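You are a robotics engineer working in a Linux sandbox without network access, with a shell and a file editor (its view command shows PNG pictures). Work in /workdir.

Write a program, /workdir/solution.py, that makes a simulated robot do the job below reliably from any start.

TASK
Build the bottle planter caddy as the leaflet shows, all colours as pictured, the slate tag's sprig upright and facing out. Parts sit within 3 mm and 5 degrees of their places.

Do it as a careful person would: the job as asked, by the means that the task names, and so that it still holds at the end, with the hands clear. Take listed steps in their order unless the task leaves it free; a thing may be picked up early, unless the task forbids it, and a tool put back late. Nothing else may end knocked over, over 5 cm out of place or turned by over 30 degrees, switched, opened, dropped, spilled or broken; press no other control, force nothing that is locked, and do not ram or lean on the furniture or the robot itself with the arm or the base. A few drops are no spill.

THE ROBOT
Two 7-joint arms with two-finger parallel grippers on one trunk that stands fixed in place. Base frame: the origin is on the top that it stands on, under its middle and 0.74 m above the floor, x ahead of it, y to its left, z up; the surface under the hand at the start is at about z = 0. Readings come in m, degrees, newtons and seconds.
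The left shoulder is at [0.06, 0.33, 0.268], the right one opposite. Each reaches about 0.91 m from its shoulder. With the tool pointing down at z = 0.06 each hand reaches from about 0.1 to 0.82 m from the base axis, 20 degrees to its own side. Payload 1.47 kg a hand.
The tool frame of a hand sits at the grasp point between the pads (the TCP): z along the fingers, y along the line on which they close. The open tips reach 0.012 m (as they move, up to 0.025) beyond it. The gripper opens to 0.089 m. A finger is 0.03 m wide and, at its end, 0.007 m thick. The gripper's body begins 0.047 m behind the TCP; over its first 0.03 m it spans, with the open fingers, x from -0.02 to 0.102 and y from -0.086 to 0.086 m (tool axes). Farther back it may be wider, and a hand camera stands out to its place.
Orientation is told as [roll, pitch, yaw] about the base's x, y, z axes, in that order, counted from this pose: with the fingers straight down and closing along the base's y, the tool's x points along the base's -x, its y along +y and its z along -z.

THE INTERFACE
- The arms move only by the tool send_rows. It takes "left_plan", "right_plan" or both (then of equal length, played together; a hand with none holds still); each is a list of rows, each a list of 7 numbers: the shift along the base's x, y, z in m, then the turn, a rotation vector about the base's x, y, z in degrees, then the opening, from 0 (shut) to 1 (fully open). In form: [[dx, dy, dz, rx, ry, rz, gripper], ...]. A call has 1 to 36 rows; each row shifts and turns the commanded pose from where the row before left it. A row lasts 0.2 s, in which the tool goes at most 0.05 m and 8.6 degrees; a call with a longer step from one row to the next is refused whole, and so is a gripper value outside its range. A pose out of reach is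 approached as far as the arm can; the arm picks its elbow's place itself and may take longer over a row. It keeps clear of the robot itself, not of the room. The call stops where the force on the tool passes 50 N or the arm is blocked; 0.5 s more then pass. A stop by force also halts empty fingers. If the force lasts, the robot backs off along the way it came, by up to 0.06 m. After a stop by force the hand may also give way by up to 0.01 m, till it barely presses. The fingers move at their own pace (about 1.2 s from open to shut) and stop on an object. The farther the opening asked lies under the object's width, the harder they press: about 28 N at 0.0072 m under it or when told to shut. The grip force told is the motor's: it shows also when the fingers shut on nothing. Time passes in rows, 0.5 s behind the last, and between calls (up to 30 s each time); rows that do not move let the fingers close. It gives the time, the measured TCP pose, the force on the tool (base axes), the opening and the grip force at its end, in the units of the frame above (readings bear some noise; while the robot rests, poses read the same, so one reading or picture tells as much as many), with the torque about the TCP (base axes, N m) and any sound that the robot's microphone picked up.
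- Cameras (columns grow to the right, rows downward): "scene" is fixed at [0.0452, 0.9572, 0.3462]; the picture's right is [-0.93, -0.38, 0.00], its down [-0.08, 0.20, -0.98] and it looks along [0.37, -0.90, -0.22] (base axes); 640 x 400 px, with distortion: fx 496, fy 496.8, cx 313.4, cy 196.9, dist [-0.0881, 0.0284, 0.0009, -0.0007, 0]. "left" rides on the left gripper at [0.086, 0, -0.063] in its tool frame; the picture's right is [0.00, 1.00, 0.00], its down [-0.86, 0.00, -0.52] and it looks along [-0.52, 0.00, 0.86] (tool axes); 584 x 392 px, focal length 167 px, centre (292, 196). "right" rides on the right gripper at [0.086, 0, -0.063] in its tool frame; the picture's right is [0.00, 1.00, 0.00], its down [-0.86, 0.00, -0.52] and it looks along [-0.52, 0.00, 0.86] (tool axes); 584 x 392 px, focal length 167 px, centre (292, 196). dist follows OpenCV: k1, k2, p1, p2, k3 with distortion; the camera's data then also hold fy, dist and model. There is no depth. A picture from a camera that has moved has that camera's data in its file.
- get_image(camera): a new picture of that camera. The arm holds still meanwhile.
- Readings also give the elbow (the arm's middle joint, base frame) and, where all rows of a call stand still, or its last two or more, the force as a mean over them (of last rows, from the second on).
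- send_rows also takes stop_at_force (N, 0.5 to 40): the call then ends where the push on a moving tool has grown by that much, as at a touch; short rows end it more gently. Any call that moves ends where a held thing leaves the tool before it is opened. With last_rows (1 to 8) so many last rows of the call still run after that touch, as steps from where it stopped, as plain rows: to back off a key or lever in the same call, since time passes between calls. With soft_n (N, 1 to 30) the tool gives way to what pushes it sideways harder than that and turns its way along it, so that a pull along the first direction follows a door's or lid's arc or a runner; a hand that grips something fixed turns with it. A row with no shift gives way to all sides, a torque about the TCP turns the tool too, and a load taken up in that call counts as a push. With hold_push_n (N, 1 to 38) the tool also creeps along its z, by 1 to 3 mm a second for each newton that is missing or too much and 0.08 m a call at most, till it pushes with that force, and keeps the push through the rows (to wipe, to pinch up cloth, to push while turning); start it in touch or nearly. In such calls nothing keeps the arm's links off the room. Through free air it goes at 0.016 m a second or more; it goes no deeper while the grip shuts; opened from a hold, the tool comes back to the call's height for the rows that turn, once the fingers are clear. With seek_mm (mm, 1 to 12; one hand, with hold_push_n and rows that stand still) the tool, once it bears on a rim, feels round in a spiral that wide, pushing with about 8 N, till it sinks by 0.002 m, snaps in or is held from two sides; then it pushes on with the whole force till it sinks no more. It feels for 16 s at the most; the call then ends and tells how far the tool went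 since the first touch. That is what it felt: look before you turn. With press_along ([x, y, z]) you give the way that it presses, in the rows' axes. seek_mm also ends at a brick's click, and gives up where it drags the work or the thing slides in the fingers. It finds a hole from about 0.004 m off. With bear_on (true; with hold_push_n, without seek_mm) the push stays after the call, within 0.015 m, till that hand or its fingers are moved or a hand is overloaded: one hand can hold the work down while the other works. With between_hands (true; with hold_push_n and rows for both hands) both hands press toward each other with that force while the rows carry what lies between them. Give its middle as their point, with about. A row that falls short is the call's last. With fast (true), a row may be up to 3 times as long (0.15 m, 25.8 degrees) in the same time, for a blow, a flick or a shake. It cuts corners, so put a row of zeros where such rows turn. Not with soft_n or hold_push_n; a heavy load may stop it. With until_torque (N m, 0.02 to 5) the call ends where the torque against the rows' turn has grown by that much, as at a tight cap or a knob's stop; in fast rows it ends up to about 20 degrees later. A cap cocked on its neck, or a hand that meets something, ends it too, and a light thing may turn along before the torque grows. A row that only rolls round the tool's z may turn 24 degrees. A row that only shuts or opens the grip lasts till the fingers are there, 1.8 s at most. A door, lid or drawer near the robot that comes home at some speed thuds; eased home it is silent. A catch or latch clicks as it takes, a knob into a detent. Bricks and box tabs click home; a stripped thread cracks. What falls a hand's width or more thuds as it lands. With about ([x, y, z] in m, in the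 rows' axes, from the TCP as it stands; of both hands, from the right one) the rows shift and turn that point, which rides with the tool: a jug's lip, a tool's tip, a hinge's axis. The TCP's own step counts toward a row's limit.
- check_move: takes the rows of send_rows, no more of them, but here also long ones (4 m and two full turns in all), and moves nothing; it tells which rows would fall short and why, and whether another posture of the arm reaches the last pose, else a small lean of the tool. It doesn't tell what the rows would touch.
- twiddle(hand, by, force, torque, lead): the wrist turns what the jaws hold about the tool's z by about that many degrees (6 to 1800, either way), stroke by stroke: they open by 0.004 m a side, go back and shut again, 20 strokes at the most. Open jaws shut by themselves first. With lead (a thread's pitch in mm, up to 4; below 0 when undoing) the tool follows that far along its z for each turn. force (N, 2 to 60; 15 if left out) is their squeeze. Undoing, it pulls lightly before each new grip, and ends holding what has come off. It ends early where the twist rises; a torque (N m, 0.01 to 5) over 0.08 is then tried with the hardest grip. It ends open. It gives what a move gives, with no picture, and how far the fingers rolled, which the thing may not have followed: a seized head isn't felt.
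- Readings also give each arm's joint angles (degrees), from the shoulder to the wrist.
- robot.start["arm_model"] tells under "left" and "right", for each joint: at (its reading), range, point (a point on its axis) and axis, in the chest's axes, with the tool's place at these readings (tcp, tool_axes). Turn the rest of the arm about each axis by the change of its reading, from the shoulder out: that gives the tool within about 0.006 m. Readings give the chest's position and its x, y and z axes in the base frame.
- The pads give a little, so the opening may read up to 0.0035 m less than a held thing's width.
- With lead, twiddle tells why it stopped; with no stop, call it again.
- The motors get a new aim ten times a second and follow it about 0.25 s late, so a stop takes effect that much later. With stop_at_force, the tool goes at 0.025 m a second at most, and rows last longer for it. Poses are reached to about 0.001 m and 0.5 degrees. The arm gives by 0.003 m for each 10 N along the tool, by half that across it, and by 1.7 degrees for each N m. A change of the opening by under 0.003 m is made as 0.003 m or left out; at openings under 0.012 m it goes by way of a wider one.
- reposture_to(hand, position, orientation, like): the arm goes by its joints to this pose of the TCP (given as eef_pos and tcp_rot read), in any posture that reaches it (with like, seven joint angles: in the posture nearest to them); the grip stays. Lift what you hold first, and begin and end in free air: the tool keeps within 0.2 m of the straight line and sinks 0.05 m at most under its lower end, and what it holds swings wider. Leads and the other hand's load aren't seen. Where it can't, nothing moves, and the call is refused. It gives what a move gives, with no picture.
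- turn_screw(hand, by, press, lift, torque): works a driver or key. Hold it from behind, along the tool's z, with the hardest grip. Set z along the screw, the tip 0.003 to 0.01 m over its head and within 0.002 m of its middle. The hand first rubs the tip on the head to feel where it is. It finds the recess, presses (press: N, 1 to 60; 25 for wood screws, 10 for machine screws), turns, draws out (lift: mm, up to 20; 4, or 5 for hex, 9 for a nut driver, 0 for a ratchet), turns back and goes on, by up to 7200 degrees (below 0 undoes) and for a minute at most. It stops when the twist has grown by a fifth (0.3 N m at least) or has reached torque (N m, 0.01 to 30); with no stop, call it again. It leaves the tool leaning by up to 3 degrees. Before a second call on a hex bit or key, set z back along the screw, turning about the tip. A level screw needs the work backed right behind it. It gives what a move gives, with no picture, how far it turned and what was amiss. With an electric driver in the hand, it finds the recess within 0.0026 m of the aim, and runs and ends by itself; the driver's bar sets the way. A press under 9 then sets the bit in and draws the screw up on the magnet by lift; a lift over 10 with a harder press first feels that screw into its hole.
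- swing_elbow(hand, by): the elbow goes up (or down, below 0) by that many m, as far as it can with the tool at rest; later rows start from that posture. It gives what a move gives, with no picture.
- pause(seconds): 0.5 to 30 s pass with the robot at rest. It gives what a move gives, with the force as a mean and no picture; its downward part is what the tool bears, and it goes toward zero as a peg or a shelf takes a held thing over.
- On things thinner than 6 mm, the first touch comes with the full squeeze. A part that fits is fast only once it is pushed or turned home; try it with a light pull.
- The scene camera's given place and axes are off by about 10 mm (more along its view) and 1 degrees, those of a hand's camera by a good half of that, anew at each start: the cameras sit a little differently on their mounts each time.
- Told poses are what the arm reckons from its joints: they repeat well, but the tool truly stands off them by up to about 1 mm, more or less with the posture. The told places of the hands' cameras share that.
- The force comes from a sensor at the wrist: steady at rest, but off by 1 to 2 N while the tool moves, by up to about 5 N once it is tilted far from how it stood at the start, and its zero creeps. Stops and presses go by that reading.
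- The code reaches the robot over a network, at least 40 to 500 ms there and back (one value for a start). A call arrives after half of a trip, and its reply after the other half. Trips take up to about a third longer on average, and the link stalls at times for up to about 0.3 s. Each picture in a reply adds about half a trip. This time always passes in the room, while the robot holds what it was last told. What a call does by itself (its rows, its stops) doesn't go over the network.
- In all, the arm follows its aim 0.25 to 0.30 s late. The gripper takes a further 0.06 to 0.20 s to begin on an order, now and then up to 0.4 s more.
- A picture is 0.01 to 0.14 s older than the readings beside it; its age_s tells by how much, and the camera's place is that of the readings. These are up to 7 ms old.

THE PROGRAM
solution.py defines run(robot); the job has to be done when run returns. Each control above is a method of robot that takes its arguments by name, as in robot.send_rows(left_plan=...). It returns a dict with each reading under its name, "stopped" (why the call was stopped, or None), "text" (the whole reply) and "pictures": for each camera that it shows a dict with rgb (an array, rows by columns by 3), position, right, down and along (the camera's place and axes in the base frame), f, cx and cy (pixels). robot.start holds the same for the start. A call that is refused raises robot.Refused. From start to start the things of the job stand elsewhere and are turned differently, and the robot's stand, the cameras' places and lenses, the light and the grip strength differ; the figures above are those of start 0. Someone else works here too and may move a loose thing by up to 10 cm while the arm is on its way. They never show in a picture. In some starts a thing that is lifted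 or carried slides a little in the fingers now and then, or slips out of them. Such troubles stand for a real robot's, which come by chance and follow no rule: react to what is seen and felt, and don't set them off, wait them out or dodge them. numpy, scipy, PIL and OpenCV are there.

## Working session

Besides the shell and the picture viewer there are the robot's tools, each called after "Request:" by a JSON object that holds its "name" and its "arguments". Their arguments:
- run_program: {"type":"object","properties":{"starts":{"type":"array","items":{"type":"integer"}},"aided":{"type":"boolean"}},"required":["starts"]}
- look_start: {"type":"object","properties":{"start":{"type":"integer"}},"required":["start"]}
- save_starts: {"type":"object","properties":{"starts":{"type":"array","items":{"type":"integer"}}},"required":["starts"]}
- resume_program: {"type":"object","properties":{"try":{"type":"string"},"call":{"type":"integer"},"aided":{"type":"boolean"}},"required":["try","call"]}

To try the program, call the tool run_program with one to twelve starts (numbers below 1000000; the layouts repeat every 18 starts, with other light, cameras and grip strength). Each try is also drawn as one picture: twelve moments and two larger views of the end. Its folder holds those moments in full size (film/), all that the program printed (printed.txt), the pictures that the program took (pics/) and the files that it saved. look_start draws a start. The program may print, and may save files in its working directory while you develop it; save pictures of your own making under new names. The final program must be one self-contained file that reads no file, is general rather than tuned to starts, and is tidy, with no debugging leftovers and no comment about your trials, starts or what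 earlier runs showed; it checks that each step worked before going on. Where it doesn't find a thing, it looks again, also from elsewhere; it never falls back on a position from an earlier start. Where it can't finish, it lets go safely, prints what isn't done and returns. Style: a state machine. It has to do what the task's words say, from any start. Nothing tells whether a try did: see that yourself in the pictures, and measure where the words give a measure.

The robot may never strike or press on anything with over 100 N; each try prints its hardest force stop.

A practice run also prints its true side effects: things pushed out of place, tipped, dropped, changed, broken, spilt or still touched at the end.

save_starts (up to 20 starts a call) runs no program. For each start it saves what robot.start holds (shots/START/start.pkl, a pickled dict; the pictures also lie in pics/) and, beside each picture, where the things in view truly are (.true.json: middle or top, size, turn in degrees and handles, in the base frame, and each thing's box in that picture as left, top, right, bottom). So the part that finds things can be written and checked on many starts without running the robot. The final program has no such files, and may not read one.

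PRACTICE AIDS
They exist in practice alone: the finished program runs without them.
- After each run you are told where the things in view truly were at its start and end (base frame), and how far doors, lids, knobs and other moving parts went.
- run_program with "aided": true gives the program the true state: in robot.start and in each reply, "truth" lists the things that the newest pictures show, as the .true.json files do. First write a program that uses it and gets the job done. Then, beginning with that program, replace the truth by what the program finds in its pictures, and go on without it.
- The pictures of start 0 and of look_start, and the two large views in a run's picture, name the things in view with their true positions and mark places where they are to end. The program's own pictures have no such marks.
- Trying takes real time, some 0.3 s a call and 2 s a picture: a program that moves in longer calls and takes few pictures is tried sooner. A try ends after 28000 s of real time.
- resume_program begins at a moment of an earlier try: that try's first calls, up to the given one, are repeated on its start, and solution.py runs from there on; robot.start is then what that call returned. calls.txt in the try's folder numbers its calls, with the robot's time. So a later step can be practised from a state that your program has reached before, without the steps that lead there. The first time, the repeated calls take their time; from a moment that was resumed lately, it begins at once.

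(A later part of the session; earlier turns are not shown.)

```bash
cd /workdir/dev; cat p4_scene.py p6_plan.py; cat debug.py xresume.py xcentre.py; ls runs ../runs 2>/dev/null | tail -20
```

```text
# ------------------------------------------------------------------------------ the scene

BENCH = (-0.03, -0.55), (0.72, 1.0)
ARM_FOOT_RADIUS = 66 * MM
TALLEST_LOOSE = 85 * MM


class Scene:
    """Everything that the hands must keep clear of: the parts, the robot's trunk and feet, and a map of the rest."""

    def __init__(self, parts, feet):
        self.parts, self.feet = parts, feet
        self.area = Area((-0.15, -0.75), (0.8, 1.1), 6 * MM)
        self.gaps = np.ones((1, 1, 1), np.float32)
        self.wall = np.inf
        self.trunk = Part('trunk', TRUNK, None)
        self.trunk.pose = np.eye(4)

    def known(self, *besides):
        return [part for part in (*self.parts, self.trunk) if part.pose is not None and part not in besides]

    def ceiling(self):
        """The height of the tallest thing that may stand where it is not expected."""
        adrift = [part.top() for part in self.known() if part.seated and self.parts[0].pose is None]
        fallen = [min(2 * part.shape.size + BASE_TOP, 0.25) for part in self.parts[1:] if part.pose is None and part.last_seen is not None]
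        return max([TALLEST_LOOSE, *adrift, *fallen])

    def map_the_rest(self, views):
        self.wall = back_edge(views) - 5 * MM
        heights = height_map(views, self.area, self.known())
        for x, y in self.feet:
            heights[np.hypot(self.area.x - x, self.area.y - y) < 0.11] = 0
        heights = np.maximum(heights, ndimage.maximum_filter(heights * (heights > 0.15), 5))
        empty = np.arange(0.5, 75) * self.area.cell > heights[..., None]
        outside, inside = (ndimage.distance_transform_edt(cells) for cells in (empty, ~empty))
        self.gaps = np.float32(outside - np.maximum(inside - 1.5, 0)) * self.area.cell

    def gap(self, points, *besides):
        """How far each point is from the nearest obstacle, up to 5 cm.

        The map blurs things, so only their cores count as solid.  The table and the arms' feet are
        known exactly, so a gap to them counts fivefold.
        """
        flat = points.reshape(-1, 3)
        gap = ndimage.map_coordinates(self.gaps, (flat - (*self.area.low, 0)).T / self.area.cell, order=1, mode='nearest')
        gap = np.minimum(np.minimum(gap, 0.05), np.minimum(5 * flat[:, 2], self.wall - flat[:, 0]))
        for x, y in self.feet:
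            gap = np.minimum(gap, 5 * np.maximum(np.hypot(flat[:, 0] - x, flat[:, 1] - y) - ARM_FOOT_RADIUS, flat[:, 2] - 0.2))
        for part in self.known(*besides):
            corners = apply(part.pose, part.shape.corners)
            near = np.arange(len(flat))
            for axis in (2, 1, 0):
                values = flat[near, axis]
                near = near[(values > corners[:, axis].min() - 0.05) & (values < corners[:, axis].max() + 0.05)]
            gap[near] = np.minimum(gap[near], part.shape.distance(apply(inverse(part.pose), flat[near])) - MM)
        return gap.reshape(points.shape[:-1])


# ------------------------------------------------------------------------------- planning

BITE = 10 * MM
RELEASE_PLAY = 9 * MM
TRAVEL_GAP = 22 * MM
AWKWARD = 8


class Grip:
    """A way to hold a part: the tool's pose in the part's frame and the fingers' opening before they shut."""

    def __init__(self, hold, lean, play):
        self.tool = hold.frame @ turn('y', lean) @ TOOL_DOWN @ shift(0, 0, BITE - tip_reach(hold.width))
        self.middle, self.width, self.opening = hold.frame[:3, 3], hold.width, min(hold.width + 2 * play, FULL_OPENING)
        self.cost = hold.cost + 0.5 * (play < 5 * MM)


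@functools.lru_cache(maxsize=None)
def grips(kind):
    """The grips at which only the pads touch the part."""
    every = [Grip(hold, lean, play) for hold in kind.holds for lean in hold.leans for play in (8 * MM, 3.5 * MM)]
    return [grip for grip in every if kind.shape.distance(apply(grip.tool, BODY_SKIN)).min() > 8 * MM
            and (kind is BASE or kind.shape.distance(apply(grip.tool, hand_skin(grip.width))).min() > -2 * MM)]


def pose_costs(scene, arm, tools, opening, *besides):
    """How awkward each tool pose is for the arm; infinite where it is out of reach or not clear."""
    stations, wrists = arm.stations(tools), arm.wrists(tools)
    lean, stretch = np.hypot(*stations[:, 4:].T), np.linalg.norm(wrists - arm.shoulder, axis=1)
    bend = arm.bends(tools) + np.abs(stations[:, 4])
    to_other = np.minimum(*(np.hypot(x - arm.shoulder[0], y + arm.shoulder[1]) for x, y, _ in (tools[:, :3, 3].T, wrists.T)))
    possible = ((lean < 55) & (np.abs(tools[:, 2, 1]) < 0.6) & (np.abs(stations[:, 1]) < 130) & (bend > -20)
                & (stretch > arm.SHORTEST) & (stretch < arm.LONGEST) & (to_other > 0.18))
    points = apply(tools, hand_skin(opening))
    gaps = np.zeros(points.shape[:2])
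    gaps[possible] = scene.gap(points[possible], *besides)
    least = np.minimum(gaps.min(1), scene.gap(wrists, *besides) - 0.03)
    excesses = (lean / 30, (np.abs(stations[:, 3] - 180) - 140) / 35, (stretch - 0.58) / 0.05, (0.2 - stretch) / 0.05,
                (10 - bend) / 10, (0.32 - to_other) / 0.1, (15 * MM - least) / (7 * MM),
                (points[..., 0].max(1) + 0.04 - scene.wall) / (8 * MM))
    costs = np.sum(np.maximum(excesses, 0) ** 2, axis=0) + 10 * np.mean(np.maximum(1 - gaps / 0.03, 0), axis=1)
    costs += np.sum(np.maximum(1 - gaps / (5 * MM), 0), axis=1) + arm.dislike(tools)
    return np.where(possible & (least >= 0), costs, np.inf)


class Transfer:
    """One way to bring a part to its goal: the arm, the grip, and which twins of the part are taken and set down."""

    def __init__(self, cost, arm, grip, taken, placed):
        self.cost, self.arm, self.grip, self.taken, self.placed = cost, arm, grip, taken, placed


def transfers(scene, arms, part, start, goal):
    """The best transfer for each arm and grip, cheapest first."""
    found, twins = [], part.kind.twins
    for arm, grip in itertools.product(arms, grips(part.kind)):
        picks, places = start @ twins @ grip.tool, goal @ twins @ grip.tool
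        if max(picks[:, 2, 2].min(), places[:, 2, 2].min()) > -0.57:
            continue
        pick_costs = pose_costs(scene, arm, picks, grip.opening, part) + 20 * (picks[:, 2, 1] * part.kind.round) ** 2
        if np.isinf(pick_costs).all():
            continue
        pick_spins, place_spins = arm.stations(picks)[:, 3], arm.stations(places)[:, 3]
        costs = ((pick_costs + np.abs(pick_spins - arm.station[3]) / 500)[:, None] + np.abs(pick_spins[:, None] - place_spins) / 500
                 + pose_costs(scene, arm, places, grip.width + RELEASE_PLAY, part))
        taken, placed = np.unravel_index(costs.argmin(), costs.shape)
        if np.isfinite(costs.min()):
            found.append(Transfer(costs.min() + grip.cost + 0.5 * (arm is not arms[0]), arm, grip, twins[taken], twins[placed]))
    return sorted(found, key=lambda transfer: transfer.cost)


def routes(scene, arm, start, goal, skin, *besides):
    """Clear ways between two stations, as legs up, across and down: first such as keep their height, then lower ones."""
    level = max(start[2], goal[2])
    for heights in (np.arange(level, max(level + 0.01, 0.51), 0.02), np.arange(0.13, level - 0.02, 0.02)):
        for height in heights:
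            found = False
            for radius in ((start[0] + goal[0]) / 2, 0.33, 0.45):
                corners = np.array([start, start, (start + goal) / 2, goal, goal])
                corners[1:4, 2], corners[2, 0] = height, radius
                up, first, second, down = (arm.sweep(a, b) for a, b in zip(corners, corners[1:]))
                across = np.concatenate([first, second])
                points = apply(across, skin)
                if (points[..., 2].min() > scene.ceiling() + 10 * MM and scene.gap(points, *besides).min() > TRAVEL_GAP
                        and scene.gap(arm.wrists(across), *besides).min() > 0.049
                        and all(scene.gap(apply(leg, skin), *besides).min() > -3 * MM for leg in (up[1:], down[:-1]))):
                    found = True
                    yield [leg for leg in (up, across, down) if np.ptp(leg, axis=0).max() > MM]
            if found:
                break


def vacant_places(scene, part):
    """Poses at which the part could be put down: in its rack, where it lies, or where a round part stood at first."""
    origins = [other for other in scene.parts[1:] if other.origin is not None]
    places = [other.origin for other in origins if other.kind is part.kind and other.origin[2, 3] > 4 * MM]
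    spots = [part.middle()] + [other.origin[:3, 3] for other in origins if other.kind.round and other.origin[2, 3] < 4 * MM]
    for x, y, _ in sorted(spots, key=lambda spot: np.linalg.norm(spot - part.middle())):
        for perch in part.kind.perches:
            upright = perch[2, 2] > 0.99
            for yaw in range(0, 360 // len(part.kind.twins) if upright else 360, 45):
                place = shift(x, y, 0) @ turn('z', yaw) @ perch
                points = apply(place, part.shape.skin)
                if scene.gap(np.maximum(points, (-np.inf, -np.inf, 10 * MM)), part).min() > 15 * MM:
                    places.append(place)
    return [place for place in places if misfit(part, part.pose, place) > 10 * MM
            and not any(overlap(part, place, other) for other in scene.known(part))]


def halfway_place(scene, arms, part, goal):
    """A place at which to put the part down and take it anew; None if it is better brought straight to its goal.

    A succulent can swivel between the pads, so it goes to its seat only from standing on the table.
    A handle that has fallen on the succulents is put aside, so that they can be checked.
    """
    def cost(start, end):
        if end is goal and (part.kind is PLANT and (start[2, 2] < 0.99 or start[2, 3] > 2 * RACK_FLOOR)
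                            or part.kind is HANDLE and 0.1 < start[2, 3] < 0.18):
            return np.inf
        return min([option.cost for option in transfers(scene, arms, part, start, end)] + [np.inf])

    best, least = None, cost(part.pose, goal)
    for tried, place in enumerate(vacant_places(scene, part) if least > AWKWARD * (1 if part.tries else 3) else ()):
        if least < 1.5 * AWKWARD + tried / 4:
            break
        first = cost(part.pose, place) + 4
        if first < least:
            total = first + min(cost(place, goal), 25 + angle_between(UP, place[:3, 2]) / 10)
            best, least = (place, total) if total < least else (best, least)
    return best


def better_place_for_base(scene, arms, parts):
    """A place near by to which to slide the base, if the tag or the handle can hardly be fitted where it lies."""
    base = parts[0]

    def outlook(frame):
        future = copy.copy(scene)
        future.parts = [copy.copy(part) for part in parts]
        future.parts[0].pose, costs = frame, [0]
        for part in future.parts[1:]:
            if part.kind in (TAG, HANDLE) and part.pose is not None:
                costs.append(min([option.cost for option in transfers(future, arms, part, part.pose, frame @ part.seat)] + [30]))
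            part.pose = frame @ part.seat
        return sum(costs)

    present = outlook(base.pose)
    if present < AWKWARD:
        return None
    upper = base.shape.skin[base.shape.skin[:, 2] > BASE_FLOOR]
    options = [(present - 2, None)]
    for (x, y), yaw in itertools.product([(0, 0), *circle(0, 0, 0, 45 * MM, 12)[:, :2]], (0, -14, 14, -27, 27)):
        frame = base.pose @ shift(x, y, 0) @ turn('z', yaw)
        if scene.gap(apply(frame, upper), base).min() > 10 * MM:
            options.append((outlook(frame) + abs(yaw) / 25, frame))
    return min(options, key=lambda option: option[0])[1]




# ---- development hooks (not part of the final program)
import pickle, time
np.set_printoptions(precision=1, suppress=True, linewidth=200)
LOG = {'views': [], 'truth': {}, 'events': []}
_T0 = time.time()
_out = open('log.txt', 'w')
_print = print
def print(*a):
    _out.write(' '.join(map(str, a)) + '\n'); _out.flush()
    if not str(a[0]).startswith(' '): _print(*a)
class Spy:
    def __init__(s, robot):
        s.r, s.start, s.Refused, s.n, s.t, s.job = robot, robot.start, robot.Refused, 0, 0, None
    def __getattr__(s, name):
        def call(**k):
            r = getattr(s.r, name)(**k); s.n += 1; s.t = r.get('t', s.t)
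            if name == 'send_rows':
                h = 'left' if 'left_plan' in k else 'right'; rows = np.array(k[h + '_plan'])
                print('    #%d t%.0f %s n%d d%s r%s g%.0f %s-> p%s w%.1f F%s j%s %s' % (s.n, s.t, h[0], len(rows), rows[:, :3].sum(0) * 1e3, rows[:, 3:6].sum(0), rows[-1, 6] * 89,
                      'F%g ' % k['stop_at_force'] if 'stop_at_force' in k else 'press ' if 'soft_n' in k else '', np.array(r[h + '_eef_pos']) * 1e3, r[h + '_grip_width'] * 1e3, np.array(r[h + '_ft_force']), np.int32(r[h + '_joint angles']), (r['stopped'] or '').replace('the force on the tool changed by as much as was asked', 'touch')[:90]))
                extra = [l for l in r['text'].split('\n') if 'reach' in l or 'sound' in l or 'heard' in l]
                if extra: print('    !!', extra)
            elif name == 'check_move':
                print('    #%d check %s' % (s.n, r['text'][:20] + re.sub(r'^[^(]*', '', r['text'])[:200]))
            elif name == 'get_image':
                s.truth = r.get('truth')
            else:
                h = k['hand']; print('    #%d %s %s -> p%s j%s %s' % (s.n, name, h[0], np.array(r[h + '_eef_pos']) * 1e3, np.int32(r[h + '_joint angles']), r['stopped'] or ''))
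            return r
        return call
_look = Arm.look
def look(self):
    v = _look(self); job = self.robot.job
    LOG['views'].append(dict(n=self.robot.n, hand=self.name, jpg=cv2.imencode('.png', v.rgb)[1], told=v.told, lens=v.lens, tool=v.tool, width=v.width, error=self.camera.error.copy(), cast=self.camera.cast,
                             poses=[p.pose for p in job.parts], seated=[p.seated for p in job.parts], merits=[p.merit for p in job.parts], held=job.held, part=job.parts.index(job.part), state=job.now, truth=self.robot.truth))
    print('    #%d view %d' % (self.robot.n, len(LOG['views']) - 1))
    return v
Arm.look = look
def _wrap(name):
    f = getattr(Job, name)
    def g(self):
        self.now = name
        print(' [%s] %s t%.0f real%.0f' % (name, self.part.name, self.robot.t, time.time() - _T0))
        r = f(self)
        if name == 'plan' and self.transfer:
            t = self.transfer; print('  option', t.arm.name, round(t.cost, 1), 'open', t.grip.opening, t.arm.stations(np.array([self.pick_pose(), self.goal() @ t.placed @ t.grip.tool])).dot(np.diag([1e3, 1, 1e3, 1, 1, 1])).round().tolist())
        if name in ('survey', 'lay_base'):
            print('  cams', [difference(np.eye(4), a.camera.error) * ([1e3] * 3 + [57.3] * 3) for a in sorted(self.arms, key=lambda a: a.name)])
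        if name == 'survey':
            LOG['gaps'] = np.float16(self.scene.gaps[:, :, :60]); LOG['wall'] = self.scene.wall; print('  wall', self.scene.wall)
            for p in self.parts: print('  found', p.name, None if p.pose is None else p.middle() * 1e3, round(p.merit, 2))
        return r
    setattr(Job, name, g)
for _n in STATES: _wrap(_n)
def run(robot):
    spy = Spy(robot); job = spy.job = Job(spy); job.now = ''
    LOG['start'] = {k: v for k, v in robot.start.items() if k != 'pictures'}
    try:
        job.run()
    finally:
        import resource
        print('sim', spy.t, 'MB', resource.getrusage(0).ru_maxrss // 1024, 'cpu', round(time.process_time()), 'real', round(time.time() - _T0), 'views', len(LOG['views']))
        pickle.dump(LOG, open('log.pkl', 'wb'))

# ---- development only: go on from a logged view (RESUME = (run, view index)); resume_program at that view's call
def _survey(self):
    L = pickle.load(open('/workdir/runs/%s/log.pkl' % RESUME[0], 'rb')); V = L['views']; d = V[RESUME[1]]
    first = next(v for v in V if v['state'] != 'survey')
    for p, T, T0, s, m in zip(self.parts, d['poses'], first['poses'], d['seated'], d['merits']):
        p.pose, p.seated, p.merit, p.origin = T, s, m, T0
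        if T is None: p.last_seen, p.fallen, p.askew = next(v['poses'][self.parts.index(p)] for v in V[RESUME[1]::-1] if v['poses'][self.parts.index(p)] is not None), True, True
    self.base.origin = None
    for v in V[:RESUME[1] + 1]:
        a = next(a for a in self.arms if a.name == v['hand']); a.camera.error, a.camera.cast = v['error'], v['cast']
    self.arms.sort(key=lambda a: a.name != d['hand'])
    self.scene.gaps = np.float32(L['gaps']); self.scene.wall = L['wall']
    return self.choose
Job.survey = _survey

def run(robot):
    arm = Arm(robot, 'right'); arm.opening = 0.038; top = arm.pose.copy()
    def truth():
        r = robot.get_image(camera='right')
        return [(x['name'][:6], np.round(np.array(x['centre']) * 1e3).tolist(), x['tilt']) for x in r['truth'] if x['name'] in ('yellow succulent', 'blue bottle neck')]
    for force in (4, 7, 10):
        for dx, dy in ((0, 0), (0, 7), (3.5, 4), (-3.5, 4)):
            p = shift(dx * MM, dy * MM, -0.02) @ top
            arm.move([p], 5 * MM); arm.settle(p)
            arm.send([lifted(p, -0.02)], MM, stop_at_force=3); a = arm.pose[:3, 3] * 1e3; out = []
            for _ in range(2):
                arm.read(robot.send_rows(right_plan=arm.rows([arm.pose] * 12), hold_push_n=force, press_along=[0, 0, -1], soft_n=1)); out.append(arm.pose[:3, 3] * 1e3)
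            print(force, dx, dy, a, out[0], out[1], np.round(arm.force, 1), round(np.degrees(np.linalg.norm(difference(top, arm.pose)[3:])), 1), truth())
            arm.move([lifted(arm.pose, 0.012)], 3 * MM)
024_start43
024_start45
025_start46
025_start47
025_start48
025_start49
025_start50
025_start51
026_start52
026_start53
026_start54
026_start55
026_start56
026_start57
027_start21
027_start52
027_start56
027_start57
028_start57
029_start21
```

```bash
cd /workdir/dev; cat p3_vision.py
```

```text
# ------------------------------------------------------------------------------- pictures

MOUNT_ERROR = np.r_[[6 * MM] * 3, np.radians([0.6] * 3)]
LINEAR_LIGHT = np.float32((np.arange(256) / 255) ** 2.2)


class Camera:
    """A hand camera: how it truly sits against its told place, and its colour cast."""

    def __init__(self):
        self.error = np.eye(4)
        self.cast = np.zeros(3, np.float32)


class View:
    """One picture, with the tool's pose and the fingers' opening when it was taken."""

    def __init__(self, camera, picture, tool, width):
        self.camera, self.rgb, self.tool, self.width = camera, np.uint8(picture['rgb']), tool, width
        axes = Rotation.from_matrix(np.array([picture[key] for key in ('right', 'down', 'along')]).T)
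        self.told = pose(axes.as_matrix(), picture['position'])
        self.lens = np.array([[picture['f'], 0, picture['cx'] - 0.5], [0, picture['f'], picture['cy'] - 0.5], [0, 0, 1]])
        self.matched = {}
        self.load = ()

    @property
    def light(self):
        return cv2.LUT(self.rgb, LINEAR_LIGHT)

    @property
    def smooth(self):
        return cv2.GaussianBlur(self.light, (0, 0), 0.7) + np.float32(0.002)

    @property
    def pose(self):
        return self.told @ self.camera.error

    @property
    def eye(self):
        return self.pose[:3, 3]

    def project(self, points):
        """Pixels and depths of points in the base frame."""
        scaled = apply(inverse(self.pose), points) @ self.lens.T
        return scaled[..., :2] / np.maximum(scaled[..., 2:], 0.01), scaled[..., 2]

    def homography(self, origin, across, down):
        """Maps the cells of a plane, given by its origin and two steps, to pixels."""
        return self.lens @ self.pose[:3, :3].T @ np.array([across, down, origin - self.eye]).T

    def silhouette(self, solids, frame, margin=0):
        mask = np.zeros(self.rgb.shape[:2], np.uint8)
        for solid in solids:
            pixels, depth = self.project(apply(frame, solid.corners))
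            if depth.max() > 0.02:
                cv2.fillConvexPoly(mask, cv2.convexHull(np.int32(pixels * 8)), 1, shift=3)
        return cv2.dilate(mask, np.ones((2 * margin + 1,) * 2, np.uint8)) > 0

    def clear(self, blockers=()):
        """The pixels that neither the gripper, its load nor one of the given parts covers."""
        covered = self.silhouette(fingers(self.width) + HAND_BODY[:1], self.tool, 3)
        for part in (*self.load, *blockers):
            covered |= self.silhouette(part.shape.solids, part.pose, 2)
        return ~covered

    def table_light(self):
        """The log colours of the brighter pixels that lie where the table is."""
        grid = np.mgrid[0.04:0.5:0.01, -0.35:0.35:0.01, 0:1].reshape(3, -1).T + (0, self.eye[1], 0)
        pixels = self.project(grid)[0]
        colours = np.log(sample(self.smooth, pixels[sample(self.clear(), pixels)]))
        return colours[colours[:, 1] >= np.percentile(colours[:, 1], 55)] if len(colours) else np.zeros((1, 3))

    def likeness(self, colour):
        """How well each pixel matches one of COLOURS, from 0 to 1."""
        if colour not in self.matched:
            self.matched = dict([*self.matched.items()][-1:] + [(colour, self.match(colour))])
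        return self.matched[colour]

    def match(self, colour):
        path, half_width, (darkest, brightest) = COLOURS[colour]
        light = self.smooth * np.exp(-self.camera.cast - max(float(np.median(self.table_light()[:, 1])), -1.6))
        peak = np.maximum(np.maximum(light[..., 0], light[..., 1]), light[..., 2])
        red, green, blue = cv2.split(np.log(light + 0.15 * peak[..., None]))
        stray = np.inf
        for (u0, v0), (u1, v1) in zip(path, path[1:]):
            u, v, du, dv = red - green - u0, blue - green - v0, u1 - u0, v1 - v0
            along = np.clip((u * du + v * dv) / (du * du + dv * dv), 0, 1)
            stray = np.minimum(stray, ((u - along * du) ** 2 + (v - along * dv) ** 2) / half_width ** 2)
        stray += ((np.log(peak) - np.clip(np.log(peak), darkest, brightest)) / 0.3) ** 2
        return 1 / (1 + stray * stray * stray)


def sample(image, pixels):
    """The image's values at the nearest pixels; zero outside it."""
    columns, rows = np.rint(pixels).astype(int).T
    inside = (columns >= 0) & (columns < image.shape[1]) & (rows >= 0) & (rows < image.shape[0])
    values = np.zeros((len(pixels), *image.shape[2:]), image.dtype)
    values[inside] = image[rows[inside], columns[inside]]
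    return values


def warp(image, homography, size):
    """Resamples a picture on a plane.  What lies behind the camera comes out as zero."""
    result = cv2.warpPerspective(image, homography, size, flags=cv2.WARP_INVERSE_MAP | cv2.INTER_LINEAR)
    a, b, c = homography[2]
    result[a * np.arange(size[0]) + c < -b * np.arange(size[1])[:, None]] = 0
    return result


def balance_colour(camera, views):
    """Takes the camera's colour cast from the table, which is nearly white."""
    casts = []
    for view in views:
        colours = view.table_light()
        colours = colours[colours.max(1) < -0.05]
        if len(colours) > 50:
            casts.append(np.median(colours - colours[:, 1:2], axis=0))
    if casts:
        camera.cast = np.median(casts, axis=0).astype(np.float32)


def table_features(view):
    """Distinct spots in a picture that is redrawn as from above: their places, rays and looks."""
    sift, cell, cells = cv2.SIFT_create(900, contrastThreshold=0.015, enable_precise_upscale=True), 2 * MM, 440
    corner = view.eye[:2] - cells * cell / 2
    plane = view.homography(np.r_[corner, 0], (cell, 0, 0), (0, cell, 0))
    free = cv2.erode(np.uint8(view.clear()), np.ones((15, 15)), borderValue=0)
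    grey = warp(cv2.cvtColor(view.rgb, cv2.COLOR_RGB2GRAY), plane, (cells, cells))
    keys = list({key.pt: key for key in sift.detect(grey, warp(free, plane, (cells, cells)))}.values())
    for key in keys:
        key.angle = 0
    keys, looks = sift.compute(grey, keys)
    spots = np.array([(*key.pt, 1) for key in keys]).reshape(-1, 3)
    return corner + cell * spots[:, :2], unit(spots @ (inverse(view.lens) @ plane).T), looks


def calibrate_on_features(camera, views):
    """Finds the camera's mounting error at which the rays to matching features meet."""
    matches = []
    for (one, (places, rays, looks)), (other, (other_places, other_rays, other_looks)) in itertools.combinations(
            [(view, table_features(view)) for view in views], 2):
        baseline = (other.eye - one.eye)[:2]
        if np.linalg.norm(baseline) < 0.4 and min(len(places), len(other_places)) > 10:
            parallax = places[:, None] - other_places
            lengthwise = np.clip(parallax @ baseline / (baseline @ baseline + 1e-9), 0, 0.5)
            plausible = np.linalg.norm(parallax - lengthwise[..., None] * baseline, axis=2) < 0.035
            matches += [(one.told, other.told, rays[pair[0].queryIdx], other_rays[pair[0].trainIdx])
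                        for pair in cv2.BFMatcher().knnMatch(looks, other_looks, k=2, mask=np.uint8(plausible))
                        if len(pair) == 2 and pair[0].distance < min(0.6 * pair[1].distance, 200)]
    if len(matches) < 50:
        return
    first, second, first_rays, second_rays = map(np.array, zip(*matches))

    def misses(error, tolerance):
        a, b = first @ nudge(error), second @ nudge(error)
        ray_a, ray_b = np.einsum('nij,nj->ni', a[:, :3, :3], first_rays), np.einsum('nij,nj->ni', b[:, :3, :3], second_rays)
        normal_a, normal_b = (np.cross(b[:, :3, 3] - a[:, :3, 3], ray) for ray in (ray_a, ray_b))
        pixels = views[0].lens[0, 0] * np.sum(normal_a * ray_b, 1) / np.sqrt(np.sum(normal_a ** 2 + normal_b ** 2, 1))
        return np.r_[pixels / np.hypot(pixels, tolerance), error / MOUNT_ERROR]

    error = np.zeros(6)
    for tolerance in (5, 2, 1, 0.5):
        error = least_squares(misses, error, x_scale=0.01, args=(tolerance,)).x
    camera.error = nudge(error)


# ------------------------------------------------------------------------- finding a part

CELL = 3 * MM
LEAST_MERIT = 0.06
OVERTURNS = {kind: shift(0, 0, height * MM) @ turn('y', 180) for kind, height in ((CUP, 70), (TAG, 50), (BOARD, 185), (HANDLE, 14))}
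# Poses that colour alone does not tell apart, by the kind of part and whether it is upright.
DOUBTS = {(BASE, True): [shift(0, 16 * MM, 0) @ turn('z', 180)], (BOARD, True): [turn('z', -20), turn('z', 20)],
          (BOARD, False): [OVERTURNS[BOARD]], (CUP, False): [OVERTURNS[CUP]]}


class Area:
    """A grid of square cells on the table; rows run along x and columns along y."""

    def __init__(self, low, high, cell=CELL):
        self.low, self.cell = np.array(low, float), cell
        self.counts = tuple(int(n) for n in np.ceil((np.array(high) - self.low) / cell))
        self.x, self.y = self.low[:, None, None] + np.indices(self.counts) * cell

    def picture(self, view, image, height):
        plane = view.homography(np.r_[self.low, height], (0, self.cell, 0), (self.cell, 0, 0))
        return warp(image, plane, self.counts[::-1])

    def points(self, height):
        return np.dstack([self.x, self.y, np.full(self.counts, height)])


class ColourCloud:
    """For each place in an area, the share of the views that show a given colour there."""

    def __init__(self, views, colour, area, blockers=()):
        self.area, self.layers, self.sources = area, {}, []
        for view in views:
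            away = np.hypot(area.x - view.eye[0], area.y - view.eye[1]) / view.eye[2]
            if away.min() < 1:
                clear = np.float32(view.clear(blockers))
                self.sources.append((view, np.dstack([view.likeness(colour) * clear, clear]),
                                     np.float32(np.exp(-(away / 0.7) ** 2))[..., None]))

    def layer(self, height):
        key = round(height / (2 * MM))
        if key not in self.layers:
            total = np.zeros((*self.area.counts, 2), np.float32)
            for view, image, weight in self.sources:
                total += self.area.picture(view, image, key * 2 * MM) * weight
            self.layers[key] = (total[..., 0] / (total[..., 1] + 0.05)) ** 2
        return self.layers[key]


def stencil(kind, frame, height):
    """A kernel for one level of a posed part: positive inside it and negative just outside."""
    reach = np.ceil((kind.shape.size + 15 * MM) / CELL) * CELL
    points = apply(inverse(frame), Area((-reach, -reach), (reach + CELL / 2,) * 2).points(height))
    distance = kind.shape.distance(points)
    inside, outside = distance < 0.5 * MM, (distance > 4 * MM) & (distance < 13 * MM)
    if kind is BASE:
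        holes = np.any([np.hypot(points[..., 0] - x, points[..., 1] - y) < 26 * MM for x, y in POCKETS], axis=0)
        inside, outside = inside & ~holes, outside | holes
    return np.float32(inside / max(inside.sum(), 1) - outside / max(outside.sum(), 1))


def proposals(kind, cloud):
    """The poses, best first, at which the part's shape matches the colour cloud."""
    found = []
    for rest in kind.rests:
        heights = apply(rest, kind.shape.corners)[:, 2]
        top, tall = heights.max() - MM, np.ptp(heights)
        upright = abs(rest[2, 2]) > 0.99
        levels = [top] if tall < 0.04 or rest[2, 2] > 0.99 and kind in (CUP, NECK) else top - tall * np.array([0.15, 0.35, 0.55])
        step = 360 if kind.round and upright else 4 if kind.shape.size > 0.12 else 12
        best, best_yaw = np.full(cloud.area.counts, -1.0), np.zeros(cloud.area.counts)
        for yaw in range(0, 180 if len(kind.twins) == 2 and upright else 360, step):
            frame = turn('z', yaw) @ rest
            score = np.mean([cv2.filter2D(cloud.layer(z), -1, stencil(kind, frame, z), borderType=cv2.BORDER_CONSTANT)
                             for z in levels], axis=0)
            best_yaw[score > best] = yaw
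            best = np.maximum(best, score)
        peaks = np.argwhere((best == ndimage.maximum_filter(best, 13)) & (best > 0.06))
        for cell in sorted(map(tuple, peaks), key=lambda cell: -best[cell])[:4]:
            found.append((best[cell], shift(cloud.area.x[cell], cloud.area.y[cell], 0) @ turn('z', best_yaw[cell]) @ rest))
    return [frame for _, frame in sorted(found, key=lambda item: -item[0])]


def jolts(shape, random, count, size):
    """Random small motions about a shape's middle, each of which moves its ends by about that size."""
    levers = np.maximum(np.roll(shape.extent, 1), np.roll(shape.extent, 2)) / 2
    shifts, turns = random.normal(size=(2, count, 3)) * size
    return shift(*shape.middle) @ stack(Rotation.from_rotvec(0.7 * turns / levers), 0.7 * shifts) @ shift(*-shape.middle)


def tumbled_proposals(part, views, area, known):
    """Poses of any tilt and height at which the part's shape matches the colours: random ones, improved by trial."""
    shape, random = part.shape, np.random.default_rng(0)
    heights = np.arange(0, 0.2 + shape.size / 2, 4 * MM)
    clouds = [ColourCloud(views, colour, area, [other for other in known if other.colour == colour])
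              for colour in [part.colour] + ['pot'] * (part.kind is PLANT)]
    own, *pot = (np.pad(np.dstack([cloud.layer(z) for z in heights]), 1) for cloud in clouds)
    volumes = np.array([np.maximum(own, pot[0] / 2), pot[0], np.maximum(own, pot[0])] if pot else [own, own])
    volumes[:-1, :, :, 0] = -1
    cell = np.array([area.cell, area.cell, heights[1]])
    corner = np.r_[area.low, 0] - cell
    points, normals = shape.surface(120 if shape.size > 0.1 else 70)
    in_pot = np.int32((points[:, 2] < POT_HEIGHT) & (part.kind is PLANT))

    def read(volume, places):
        x, y, z = np.moveaxis(np.clip(np.rint((places - corner) / cell).astype(int), 0, np.array(own.shape) - 1), -1, 0)
        return volumes[volume, x, y, z]

    def score(frames):
        sideways = 1.05 - (frames[:, 2, :3] @ normals.T) ** 2
        return (read(in_pot, apply(frames, points - 1.5 * MM * normals)).mean(1)
                - np.average(read(-1, apply(frames, points + 7 * MM * normals)), axis=1, weights=sideways))

    nearness = np.pad(np.exp(-np.hypot(area.x - area.x.mean(), area.y - area.y.mean()) / (np.ptp(area.y) / 5)), 1)
    odds = np.maximum(volumes[-1] - ndimage.uniform_filter(volumes[-1], (31, 31, 1)), 0) ** 1.5 * nearness[..., None] + 1e-12
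    seeds = np.array(np.unravel_index(random.choice(odds.size, 2500, p=odds.ravel() / odds.sum()), odds.shape)).T
    frames = stack(Rotation.random(len(seeds), random), corner + seeds * cell) @ shift(*-shape.middle)
    scores = score(frames)
    for size in np.geomspace(12 * MM + shape.size / 8, 2 * MM, 100):
        trials = frames @ jolts(shape, random, len(frames), size)
        results = score(trials)
        frames[results > scores] = trials[results > scores]
        scores = np.maximum(scores, results)
    marks = apply(frames, shape.middle + np.diag(shape.extent / 2 * ((0, 0, 1) if part.kind.round else 1)))
    found = []
< truncated lines 291-347 >
...ctan2(frame[1, 0], frame[0, 0])))
    axes, pivot = about[:3, :3], about[:3, 3]
    stiffness = np.concatenate([np.multiply(spread, [MM] * 3 + [np.pi / 180] * 3)] + [MOUNT_ERROR / 2] * len(cameras)) ** -2
    moved, support = np.zeros(len(stiffness)), 0.0
    clears = [view.clear([part for part in blockers if hides(part, view, shape, frame)]) for view in views]
    for width in np.r_[np.geomspace(window, 0.7 * MM, 5), 0.7 * MM]:
        jacobians, misses, weights, scales = [], [], [], []
        for view, clear in zip(views, clears):
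            points, slopes, found, distinct = edge_equations(view, clear, shape, frame, width)
            blocks = [slopes @ axes, np.cross(points - pivot, slopes) @ axes]
            for camera in cameras:
                own = -view.pose[:3, :3] * (view.camera is camera)
                blocks += [slopes @ own, np.cross(points - view.eye, slopes) @ own]
            jacobians.append(np.hstack(blocks))
            misses.append(found)
            weights.append(distinct)
            scales.append(np.maximum(0.3, 0.3 * width * np.linalg.norm(slopes, axis=1)))
        if sum(map(len, misses)) < max(12, len(shape.edges) // 10):
            return frame, np.nan
        jacobian, miss, weight, tolerance = map(np.concatenate, (jacobians, misses, weights, scales))
        step = np.zeros(len(stiffness))
        for attempt in range(6):
            loose = tolerance * (3 if attempt < 2 else 1)
            trust = weight / (loose ** 2 + (miss - jacobian @ step) ** 2) / 6
            step = np.linalg.solve(jacobian.T @ (trust[:, None] * jacobian) + np.diag(stiffness),
                                   jacobian.T @ (trust * miss) - stiffness * moved)
        moved += step
        frame = shift(*pivot) @ nudge(np.r_[axes @ step[:3], axes @ step[3:6]]) @ shift(*-pivot) @ frame
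        pivot = pivot + axes @ step[:3]
        for i, camera in enumerate(cameras, 1):
            camera.error = camera.error @ nudge(step[6 * i:6 * i + 6])
        support = np.mean(weight * (np.abs(miss - jacobian @ step) < 0.7))
    return frame, support


def hides(part, view, shape, frame):
    """Whether the part lies between the camera and some of the shape."""
    if part.pose is None:
        return False
    targets = apply(frame, shape.skin[::7])
    steps = np.arange(0.01, 0.25, 0.008)[:, None, None]
    rays = targets + steps * unit(view.eye - targets)
    return part.shape.distance(apply(inverse(part.pose), rays)).min() < 0


def colour_match(part, frame, views, blockers=()):
    """The share of the part's colour inside its silhouette, less that just outside it."""
    sums = np.zeros((2, 2))
    for view in views:
        clear = view.clear([other for other in blockers if hides(other, view, part.shape, frame)])
        inside = view.silhouette(part.shape.solids, frame)
        band = view.silhouette(part.shape.solids, frame, 5) & ~view.silhouette(part.shape.solids, frame, 1)
        likeness = view.likeness(part.colour)
        if part.kind is PLANT:
            pot, leaves = (view.silhouette(solids, frame) for solids in (part.shape.solids[:1], part.shape.solids[1:]))
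            pot &= ~leaves | (apply(inverse(frame), view.eye[None])[0, 2] < POT_HEIGHT)
            likeness = np.maximum(likeness * ~pot, view.likeness('pot') * (pot | ~inside))
        sums += [(likeness[mask & clear].sum(), np.sum(mask & clear)) for mask in (inside, band)]
    shares = sums[:, 0] / np.maximum(sums[:, 1], 30)
    return shares[0] - 0.7 * shares[1]


def best_views(views, point, count):
    """The views that show a point from nearest by."""
    showing = [view for view in views if view.project(point[None])[1][0] > 0.03
               and sample(view.clear(), view.project(point[None])[0])[0]]
    return sorted(showing, key=lambda view: np.linalg.norm(view.eye - point))[:count]


# ------------------------------------------------------------------ telling the parts apart

PROOF = {CUP: 0.55, NECK: 0.88, PLANT: 0.16, TAG: 0.95, BOARD: 0.7, HANDLE: 0.75}


def measure(part, frame, views, blockers=(), reach=8, askew=False):
    """Fits a loose part near a pose.  Returns how well the pictures bear it out, and the pose."""
    blockers = [other for other in blockers if not (other.seated and depths(part, frame, other).max() > 2 * MM)]
    spread = (reach,) * 6 if askew else (reach, reach, 5, 12, 5, reach) if part.kind is HANDLE else (reach, reach, 1, 0.5, 0.5, reach)
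    frame, support = fit(part.shape, frame, views, spread, blockers=blockers)
    return np.nan_to_num(support) * colour_match(part, frame, views, blockers), frame


def misfit(part, frame, goal):
    """How far the part's farthest point is from where it would be at the goal."""
    points = part.shape.corners * (0, 0, 1) if part.kind.round else part.shape.corners
    return np.linalg.norm(apply(frame, points) - apply(goal @ part.kind.twins, points), axis=-1).max(1).min()


def depths(part, frame, other, scale=1.0):
    """How deep the points on the part's surface lie within the other's outline, with the part shrunk to a scale."""
    points = part.shape.middle + scale * (part.shape.skin - part.shape.middle)
    return -other.shape.distance(apply(inverse(other.pose) @ frame, points))


def overlap(part, frame, other):
    """Whether the part would take up the other's room.

    What is built already has hollows, in which it may sit, and a loose part may have been pushed aside by it.
    """
    allowed = 0 if other.kind is part.kind else 0.85 if other.seated else 0.4 * (part.fallen and other.colour != part.colour)
    return np.mean(depths(part, frame, other, 0.6) > 0) > allowed


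def merit_of(sighting):
    return sighting[0]


def resting_sightings(part, cloud, views, known):
    """Merits and poses for a part that lies in one of its usual ways."""
    sightings = []
    for frame in proposals(part.kind, cloud)[:10]:
        near = best_views(views, apply(frame, part.shape.middle[None])[0], 6)
        doubts = [np.eye(4), *DOUBTS.get((part.kind, frame[2, 2] > 0.9), ())]
        best = max((measure(part, frame @ doubt, near, known) for doubt in doubts), key=merit_of)
        sightings.append(measure(part, best[1], near, known) if best[0] > LEAST_MERIT else best)
    return sightings


def tumbled_sightings(part, views, guesses, known):
    """Merits and poses for a part that may lie in any way, near one of the guesses."""
    def tried(frame):
        near = best_views(views, apply(frame, part.shape.middle[None])[0], 6)
        return max((measure(part, frame @ end, near, known, askew=True) for end in ends), key=merit_of)

    ends = [np.eye(4), OVERTURNS[part.kind]] if part.kind in (CUP, BOARD) else [np.eye(4)]
    sightings = [tried(frame) for frame in guesses]
    for jolt in jolts(part.shape, np.random.default_rng(0), 20, 8 * MM) if sightings else ():
        sightings.append(tried(max(sightings, key=merit_of)[1] @ jolt))
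    return [(merit, frame @ OVERTURNS[HANDLE] if part.kind is HANDLE and frame[2, 2] < 0 else frame) for merit, frame in sightings]


def locate(missing, views, area, known):
    """Gives each missing part the best place in the area that no other part has taken."""
    candidates = []
    for colour in dict.fromkeys(part.colour for part in missing):
        cloud = ColourCloud(views, colour, area, known)
        for part in {part.kind: part for part in missing if part.colour == colour}.values():
            candidates += [(*sighting, part) for sighting in resting_sightings(part, cloud, views, known)]
    known = list(known)
    for merit, frame, example in sorted(candidates, key=merit_of, reverse=True):
        alike = [part for part in missing if (part.kind, part.colour) == (example.kind, example.colour) and part.pose is None]
        if alike and merit > LEAST_MERIT and not any(overlap(example, frame, other) for other in known):
            alike[0].pose, alike[0].merit = frame, merit
            known.append(alike[0])


def relocate(part, views, area, known):
    """Gives a lost part its best pose in the area, if any is convincing.  The usual ways of lying are favoured."""
    cloud = ColourCloud(views, part.colour, area, known)
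    sightings = sorted([(*sighting, False) for sighting in resting_sightings(part, cloud, views, known)], key=merit_of)
    if part.kind is not BASE:
        guesses = tumbled_proposals(part, views, area, known) + [frame for _, frame, _ in sightings[-1:]]
        sightings += [(0.8 * merit, frame, True) for merit, frame in tumbled_sightings(part, views, guesses, known)]
    sightings = [sighting for sighting in sightings if not any(overlap(part, sighting[1], other) for other in known)]
    print('  relocate', part.name, round(part.merit, 2), [(round(float(m), 2), np.int32(apply(f, part.shape.middle[None])[0] * 1000).tolist(), round(angle_between(UP, f[:3, 2])), a) for a in (False, True) for m, f, _ in sorted([s for s in sightings if s[2] == a], key=merit_of)[-1:]])
    merit, part.pose, part.askew = max([(max(LEAST_MERIT, part.least_merit()), None, part.askew), *sightings], key=merit_of)
    part.merit = part.merit or merit


def turn_to_sprig(frame, view):
    """The tag's pose with the sprig upright on its front.  If none shows, the front is the hidden face."""
    reverse = turn('z', 180)
    frame = frame @ OVERTURNS[TAG] if frame[2, 2] < -0.5 else frame
    frame = frame @ reverse if (view.eye - frame[:3, 3]) @ frame[:3, 1] > 0 else frame
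    poses = [frame] if frame[2, 2] > 0.9 and frame[2, 3] > 5 * MM else [frame, frame @ OVERTURNS[TAG]]
    upper_face = np.mgrid[-16:17, -2.5:-2:1, 28:45].reshape(3, -1).T * MM
    shades = [np.log(sample(view.smooth, view.project(apply(option, upper_face))[0]).mean(1) + 1e-3) for option in poses]
    contrasts = np.ptp(np.percentile(shades, (15, 85), axis=1), axis=0)
    return poses[contrasts.argmax()] if contrasts.max() > 0.5 else frame @ reverse


def confirmed(part, goal, views):
    """Whether the pictures show the part at its goal.  A succulent has few edges and is told by its colour."""
    frame, support = fit(part.shape, goal, views, (2, 2, 1, 3, 3, 1))
    colour = colour_match(part, goal, views)
    print('  check', part.name, len(views), round(1000 * misfit(part, frame, goal), 1), round(support, 2), round(colour, 2))
    return colour + support * (part.kind is not PLANT) > PROOF[part.kind] and misfit(part, frame, goal) < 6 * MM


def lean(part, views, blockers):
    """By how many degrees a part leans in its funnel.  A neck is told by its edges, a succulent by the outline of its leaves."""
    if part.kind is NECK:
        pivot = lifted(part.pose, NECK_PIVOT)
        return angle_between(UP, fit(part.shape, part.pose, views, (1, 1, 1, 8, 8, 1), blockers=blockers, about=pivot)[0][:3, 2])
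    x, y, foot = part.pose[:3, 3]
    area = Area((x - 0.04, y - 0.04), (x + 0.04, y + 0.04), MM)
    leaves = ColourCloud(views, part.colour, area, blockers).layer(foot + LEAF_TIPS)
    patches = ndimage.label(ndimage.binary_opening(leaves > 0.3 * np.percentile(leaves, 90), np.ones((2, 2))))[0]
    rosette = patches == np.bincount(patches[patches > 0], minlength=1).argmax()
    hull = cv2.moments(cv2.convexHull(np.float32(np.c_[area.x[rosette] - x, area.y[rosette] - y] / MM)))
    return np.degrees(np.arctan2(np.hypot(hull['m10'], hull['m01']) * MM, hull['m00'] * LEAF_LEVER))


# ---------------------------------------------------------------------- everything else

def back_edge(views):
    """How far ahead the bench meets the wall: the line along it at which the colour changes most in all views."""
    area, steps = Area((0.61, -0.7), (0.95, 1.0)), 0
    for view in views:
        shades = area.picture(view, np.log(view.smooth), 0)
        usable = (area.picture(view, np.float32(view.clear()), 0) > 0.99) & (np.hypot(area.x - view.eye[0], area.y - view.eye[1]) < 0.5)
        steps += np.sum((shades[2:] - shades[:-2]) * (usable[2:] & usable[:-2])[..., None], axis=1)
    return area.x[np.linalg.norm(steps, axis=1).argmax() + 1, 0]


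def stereo_points(one, other, masks):
    """The points that two views agree on, where the pictures show some texture."""
    baseline, focal, size, farthest = other.eye - one.eye, 150.0, 480, 0.5
    across = unit(baseline)
    down = unit(np.cross(-UP, across))
    axes = np.array([across, down, np.cross(across, down)]).T
    lens = np.array([[focal, 0, size / 2], [0, focal, size / 2], [0, 0, 1]])
    greys, frees = [], []
    for view, mask in zip((one, other), masks):
        mapping = view.lens @ view.pose[:3, :3].T @ axes @ inverse(lens)
        shade = warp(np.log(view.smooth.mean(2) + 0.01), mapping, (size, size))
        frees.append(cv2.erode(warp(np.uint8(mask), mapping, (size, size)), np.ones((5, 5))) > 0)
        greys.append(shade)
    span = focal * np.linalg.norm(baseline)
    least, count = int(span / farthest), 16 * int(np.ceil(span * (1 / 0.13 - 1 / farthest) / 16))
    padded = [np.pad(np.uint8(np.clip(180 + 50 * (grey - np.median(grey[free])), 0, 255)), ((0, 0), (least + count, 0)))
              for grey, free in zip(greys, frees)]
    matcher = cv2.StereoSGBM_create(least, count, 5, P1=200, P2=1200, disp12MaxDiff=1, preFilterCap=20,
                                    uniquenessRatio=15, speckleWindowSize=60, speckleRange=1, mode=cv2.STEREO_SGBM_MODE_HH4)
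    disparity = matcher.compute(*padded)[:, least + count:] / 16
    textured = cv2.blur(np.abs(cv2.Sobel(greys[0], cv2.CV_32F, 1, 0)), (3, 3)) > 0.25
    rows, columns = np.nonzero((disparity > least) & frees[0] & textured)
    disparity = disparity[rows, columns]
    shared = sample(frees[1], np.c_[columns - disparity, rows])
    rays = np.c_[columns, rows, np.ones(len(rows))] @ (axes @ inverse(lens)).T
    return (one.eye + rays * (span / disparity)[:, None])[shared]


def height_map(views, area, parts):
    """The height of whatever stands in each cell besides the parts, where several pairs of views agree on it."""
    votes = np.zeros((*area.counts, int(0.33 / area.cell)), np.uint8)
    masks = {view: view.clear(parts) for view in views}
    for one, other in itertools.combinations(views, 2):
        if 0.05 < np.linalg.norm(one.eye - other.eye) < 0.2:
            points = stereo_points(one, other, (masks[one], masks[other]))
            cells = np.rint((points - (*area.low, 0)) / area.cell).astype(int)
            hit = np.zeros(votes.shape, bool)
            hit[tuple(cells[np.all((cells >= 0) & (cells < votes.shape), axis=1)].T)] = True
            votes += hit
    solid = votes >= 2
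    solid[..., :3] = False
    lumps = ndimage.label(ndimage.binary_dilation(solid))[0]
    least_cells = np.maximum(25, 3 * np.nonzero(solid)[2])  # a small lump high in the air is a false match
    solid &= np.bincount(lumps[solid], 1 / least_cells, lumps.max() + 1)[lumps] >= 1
    density = ndimage.gaussian_filter(np.float32(votes), 0.7)
    solid &= density > 0.55 * ndimage.maximum_filter(density, 5)
    return np.max(solid * np.arange(solid.shape[2]), axis=2) * area.cell
```

```bash
cd /workdir/dev; cat sl.sh t45.py final.py t38.py build.py edit1.py; python3 t45.py 029_start21 7 | cut -c1-200 | tail -50
```

```text
#!/bin/bash
# sl.sh RUN 'start regex' N : compact log excerpt
awk -v pat="$2" '$0 ~ pat {f=1} f' /workdir/runs/$1/log.txt | head -${3:-40} | sed -E 's/ r\[[^]]*\]//; s/ +/ /g; s/\[ /[/g; s/stopped in row [0-9]+ \((left|right) hand\): //; s/ real[0-9]+//' | if [ -z "$4" ]; then sed -E 's/ j\[[^]]*\]//'; else cat; fi | cut -c1-${W:-170}
"""story of a part: states, options and truth"""
from final import *
L=load_log(sys.argv[1]);k=int(sys.argv[2]);on=False;name=leaflet_parts()[k].name
for l in open(glob.glob(f'/workdir/runs/{sys.argv[1]}*/log.txt')[0]):
    if l.startswith(' ['): on=name in l;st=l.split()[0]
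    if l.startswith(' NUDGE') and name in l: print(l,end='')
    if not on: continue
    if ' view ' in l and l.startswith('    #'):
        i=int(l.split()[-1]);d=L['views'][i];P=mkparts(d);p=P[k];T=d['tool']@d['held'] if d['held'] is not None else p.pose
        if T is not None and st not in('[audit]','[search]','[choose]') and not(st=='[inspect]' and L['views'][i-1]['state']=='inspect'):
            m=apply(T,p.shape.middle[None])[0];x=true_of(d,p,m);print(st,i,'bel',np.round(m*1e3),round(angle_between(UP,T[:3,2])),'true',x and (np.round((x['centre']-m)*1e3),x['tilt']))
    elif not l.startswith('    #') and not l.startswith(' [') and not l.startswith(('  base','  lean','  held')): print(l[:170].rstrip())
"""final.py RUNPREFIX: last true error (mm, against the true base) and tilt of each seated part, from the aided logs"""
from showlog import *
import os
np.set_printoptions(precision=1,suppress=True,linewidth=200)
def tname(p):
    w=p.name.split();return {'base':'caddy base','cup':w[0]+' bottle cup','neck':w[0]+' bottle neck','succulent':p.name,'tag':'engraved slate tag','board':'end board','handle':'handle bar'}[w[-1]]
def true_of(d,p,near):
    c=[x for x in d['truth'] or [] if x['name']==tname(p)]
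    return min(c,key=lambda x:np.linalg.norm(x['centre']-near)) if c else None
if __name__=='__main__':
  for f in sorted(glob.glob(f'/workdir/runs/{sys.argv[1]}*/log.pkl')):
    L=pickle.load(open(f,'rb'));out=[]
    for k in range(1,14):
        for d in L['views'][::-1]:
            P=mkparts(d);p=P[k]
            if P[0].pose is None or not p.seated and not(d['state']=='verify' and d['part']==k): continue
            b=true_of(d,P[0],P[0].middle())
            if not b: continue
            B=P[0].pose.copy();B[:2,3]=b['centre'][:2]
            m=apply(B@p.seat,p.shape.middle[None])[0];x=true_of(d,p,m)
            if x and np.linalg.norm(x['centre']-m)<.1:
                out.append('%s%.1f/%d'%(p.kind.name[0],1e3*np.linalg.norm((x['centre']-m)[:2]),x['tilt']));break
    print(f.split('/')[-2],' '.join(out))
"""tilt of plants and necks at verify against what the seat log shows"""
from final import *
import re
rows=[]
for f in sorted(glob.glob('/workdir/runs/0[12]*/log.pkl')):
    run=f.split('/')[-2]
    if int(run[:3])<int(sys.argv[1]): continue
    L=pickle.load(open(f,'rb'));txt=open(f.replace('.pkl','.txt')).read().split('\n')
    for i,d in enumerate(L['views']):
        if d['state']=='verify' and 4<=d['part']<=9 and d['truth']:
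            P=mkparts(d);p=P[d['part']];x=true_of(d,p,p.middle());x0=true_of(L['views'][i-1],p,p.middle())
            if not x or not x0: continue
            j=[k for k,l in enumerate(txt) if l.endswith('view %d'%i)][0];seg=txt[max(0,j-10):j]
            pr=[k for k,l in enumerate(seg) if 'press' in l]
            if not pr: continue
            g=lambda l,t:np.array(re.search(t+r'\[([^\]]*)\]',l).group(1).split(),float)
            a,b=seg[pr[-1]-1],seg[pr[-1]];s=[l for l in seg if 'seated?' in l][-1].split()[1:]
            lean=angle_between(-UP,L['views'][i-1]['tool'][:3,2])
            rows.append((p.kind.name,x['tilt'],x0['tilt'],run,p.name,i,np.round(g(b,'> p')-g(a,'> p'),1),np.round(g(b,'F')-g(a,r' F'),1) if 0 else g(b,' F'),s,round(lean),np.round((np.array(x['centre'])-x0['centre'])*1e3)))
for kind in ('neck','succulent'):
    R=[r for r in rows if r[0]==kind];print(kind,len(R),np.bincount([int(r[1]) for r in R]),'before release',np.bincount([int(r[2]) for r in R]))
    for r in sorted(R,key=lambda r:-r[1])[:12]: print(*r[1:])
R=[r for r in rows if r[0]=='succulent']
for lo,hi in((0,.5),(.5,1),(1,1.5),(1.5,2),(2,9)):
    t=[r[1] for r in R if lo<=np.hypot(*r[6][:2])<hi];print(lo,hi,len(t),np.bincount(t) if t else '')
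for lo,hi in((0,5),(5,15),(15,25),(25,90)):
    t=[r[1] for r in R if lo<=r[9]<hi];print('lean',lo,hi,len(t),np.bincount(t) if t else '')
import glob,sys,re,os
D=os.path.dirname(os.path.abspath(__file__))
s=''.join(open(f).read() for f in sorted(glob.glob(D+'/p[0-9]_*.py')))
if 'final' not in sys.argv:
    j=open(D+'/p7_job.py').read();j=j[j.index('# States'):j.index('# Helpers')]
    s+='\nSTATES = %r\n'%re.findall(r'def (\w+)\(self\)',j)+open(D+'/debug.py').read()
for a in sys.argv[1:]:
    if a.endswith('.py'): s+=open(D+'/'+a).read()
    elif '=' in a: s+='\n'+a+'\n'
compile(s,'solution.py','exec');open(D+'/../solution.py','w').write(s);print(len(s.split('\n')),'lines')
def sub(f,a,b):
    s=open(f).read(); assert s.count(a)==1,(f,s.count(a),a); open(f,'w').write(s.replace(a,b))
def between(f,a,b,new):
    s=open(f).read(); i=s.index(a); j=s.index(b,i); open(f,'w').write(s[:i]+new+s[j:])
  option left 1.7 open 0.066 [[574.0, -54.0, 62.0, 74.0, 0.0, 0.0], [314.0, -46.0, 140.0, 78.0, 0.0, -0.0]]
[approach] 46 bel [ 396. -136.   32.] 0 true (array([-2., -1., -1.]), 0)
  seen green succulent 0.39 0.35 [-2.1 -0.2 -0.1]
[grip] 47 bel [ 394. -136.   31.] 0 true (array([ 0., -1., -0.]), 0)
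[carry] 48 bel [280. 105. 156.] 0 true (array([ 0.,  0., -1.]), 1)
[seat] 49 bel [280. 104. 147.] 0 true (array([ 1., -0., -0.]), 1)
[seat] 50 bel [279. 105. 112.] 1 true (array([-0., -0., -1.]), 1)
  seated? 2.8 2.5
[verify] 51 bel [280. 105. 110.] 0 true (array([-1.,  0.,  1.]), 4)
  check green succulent 1 1.2 0.49 0.56
```

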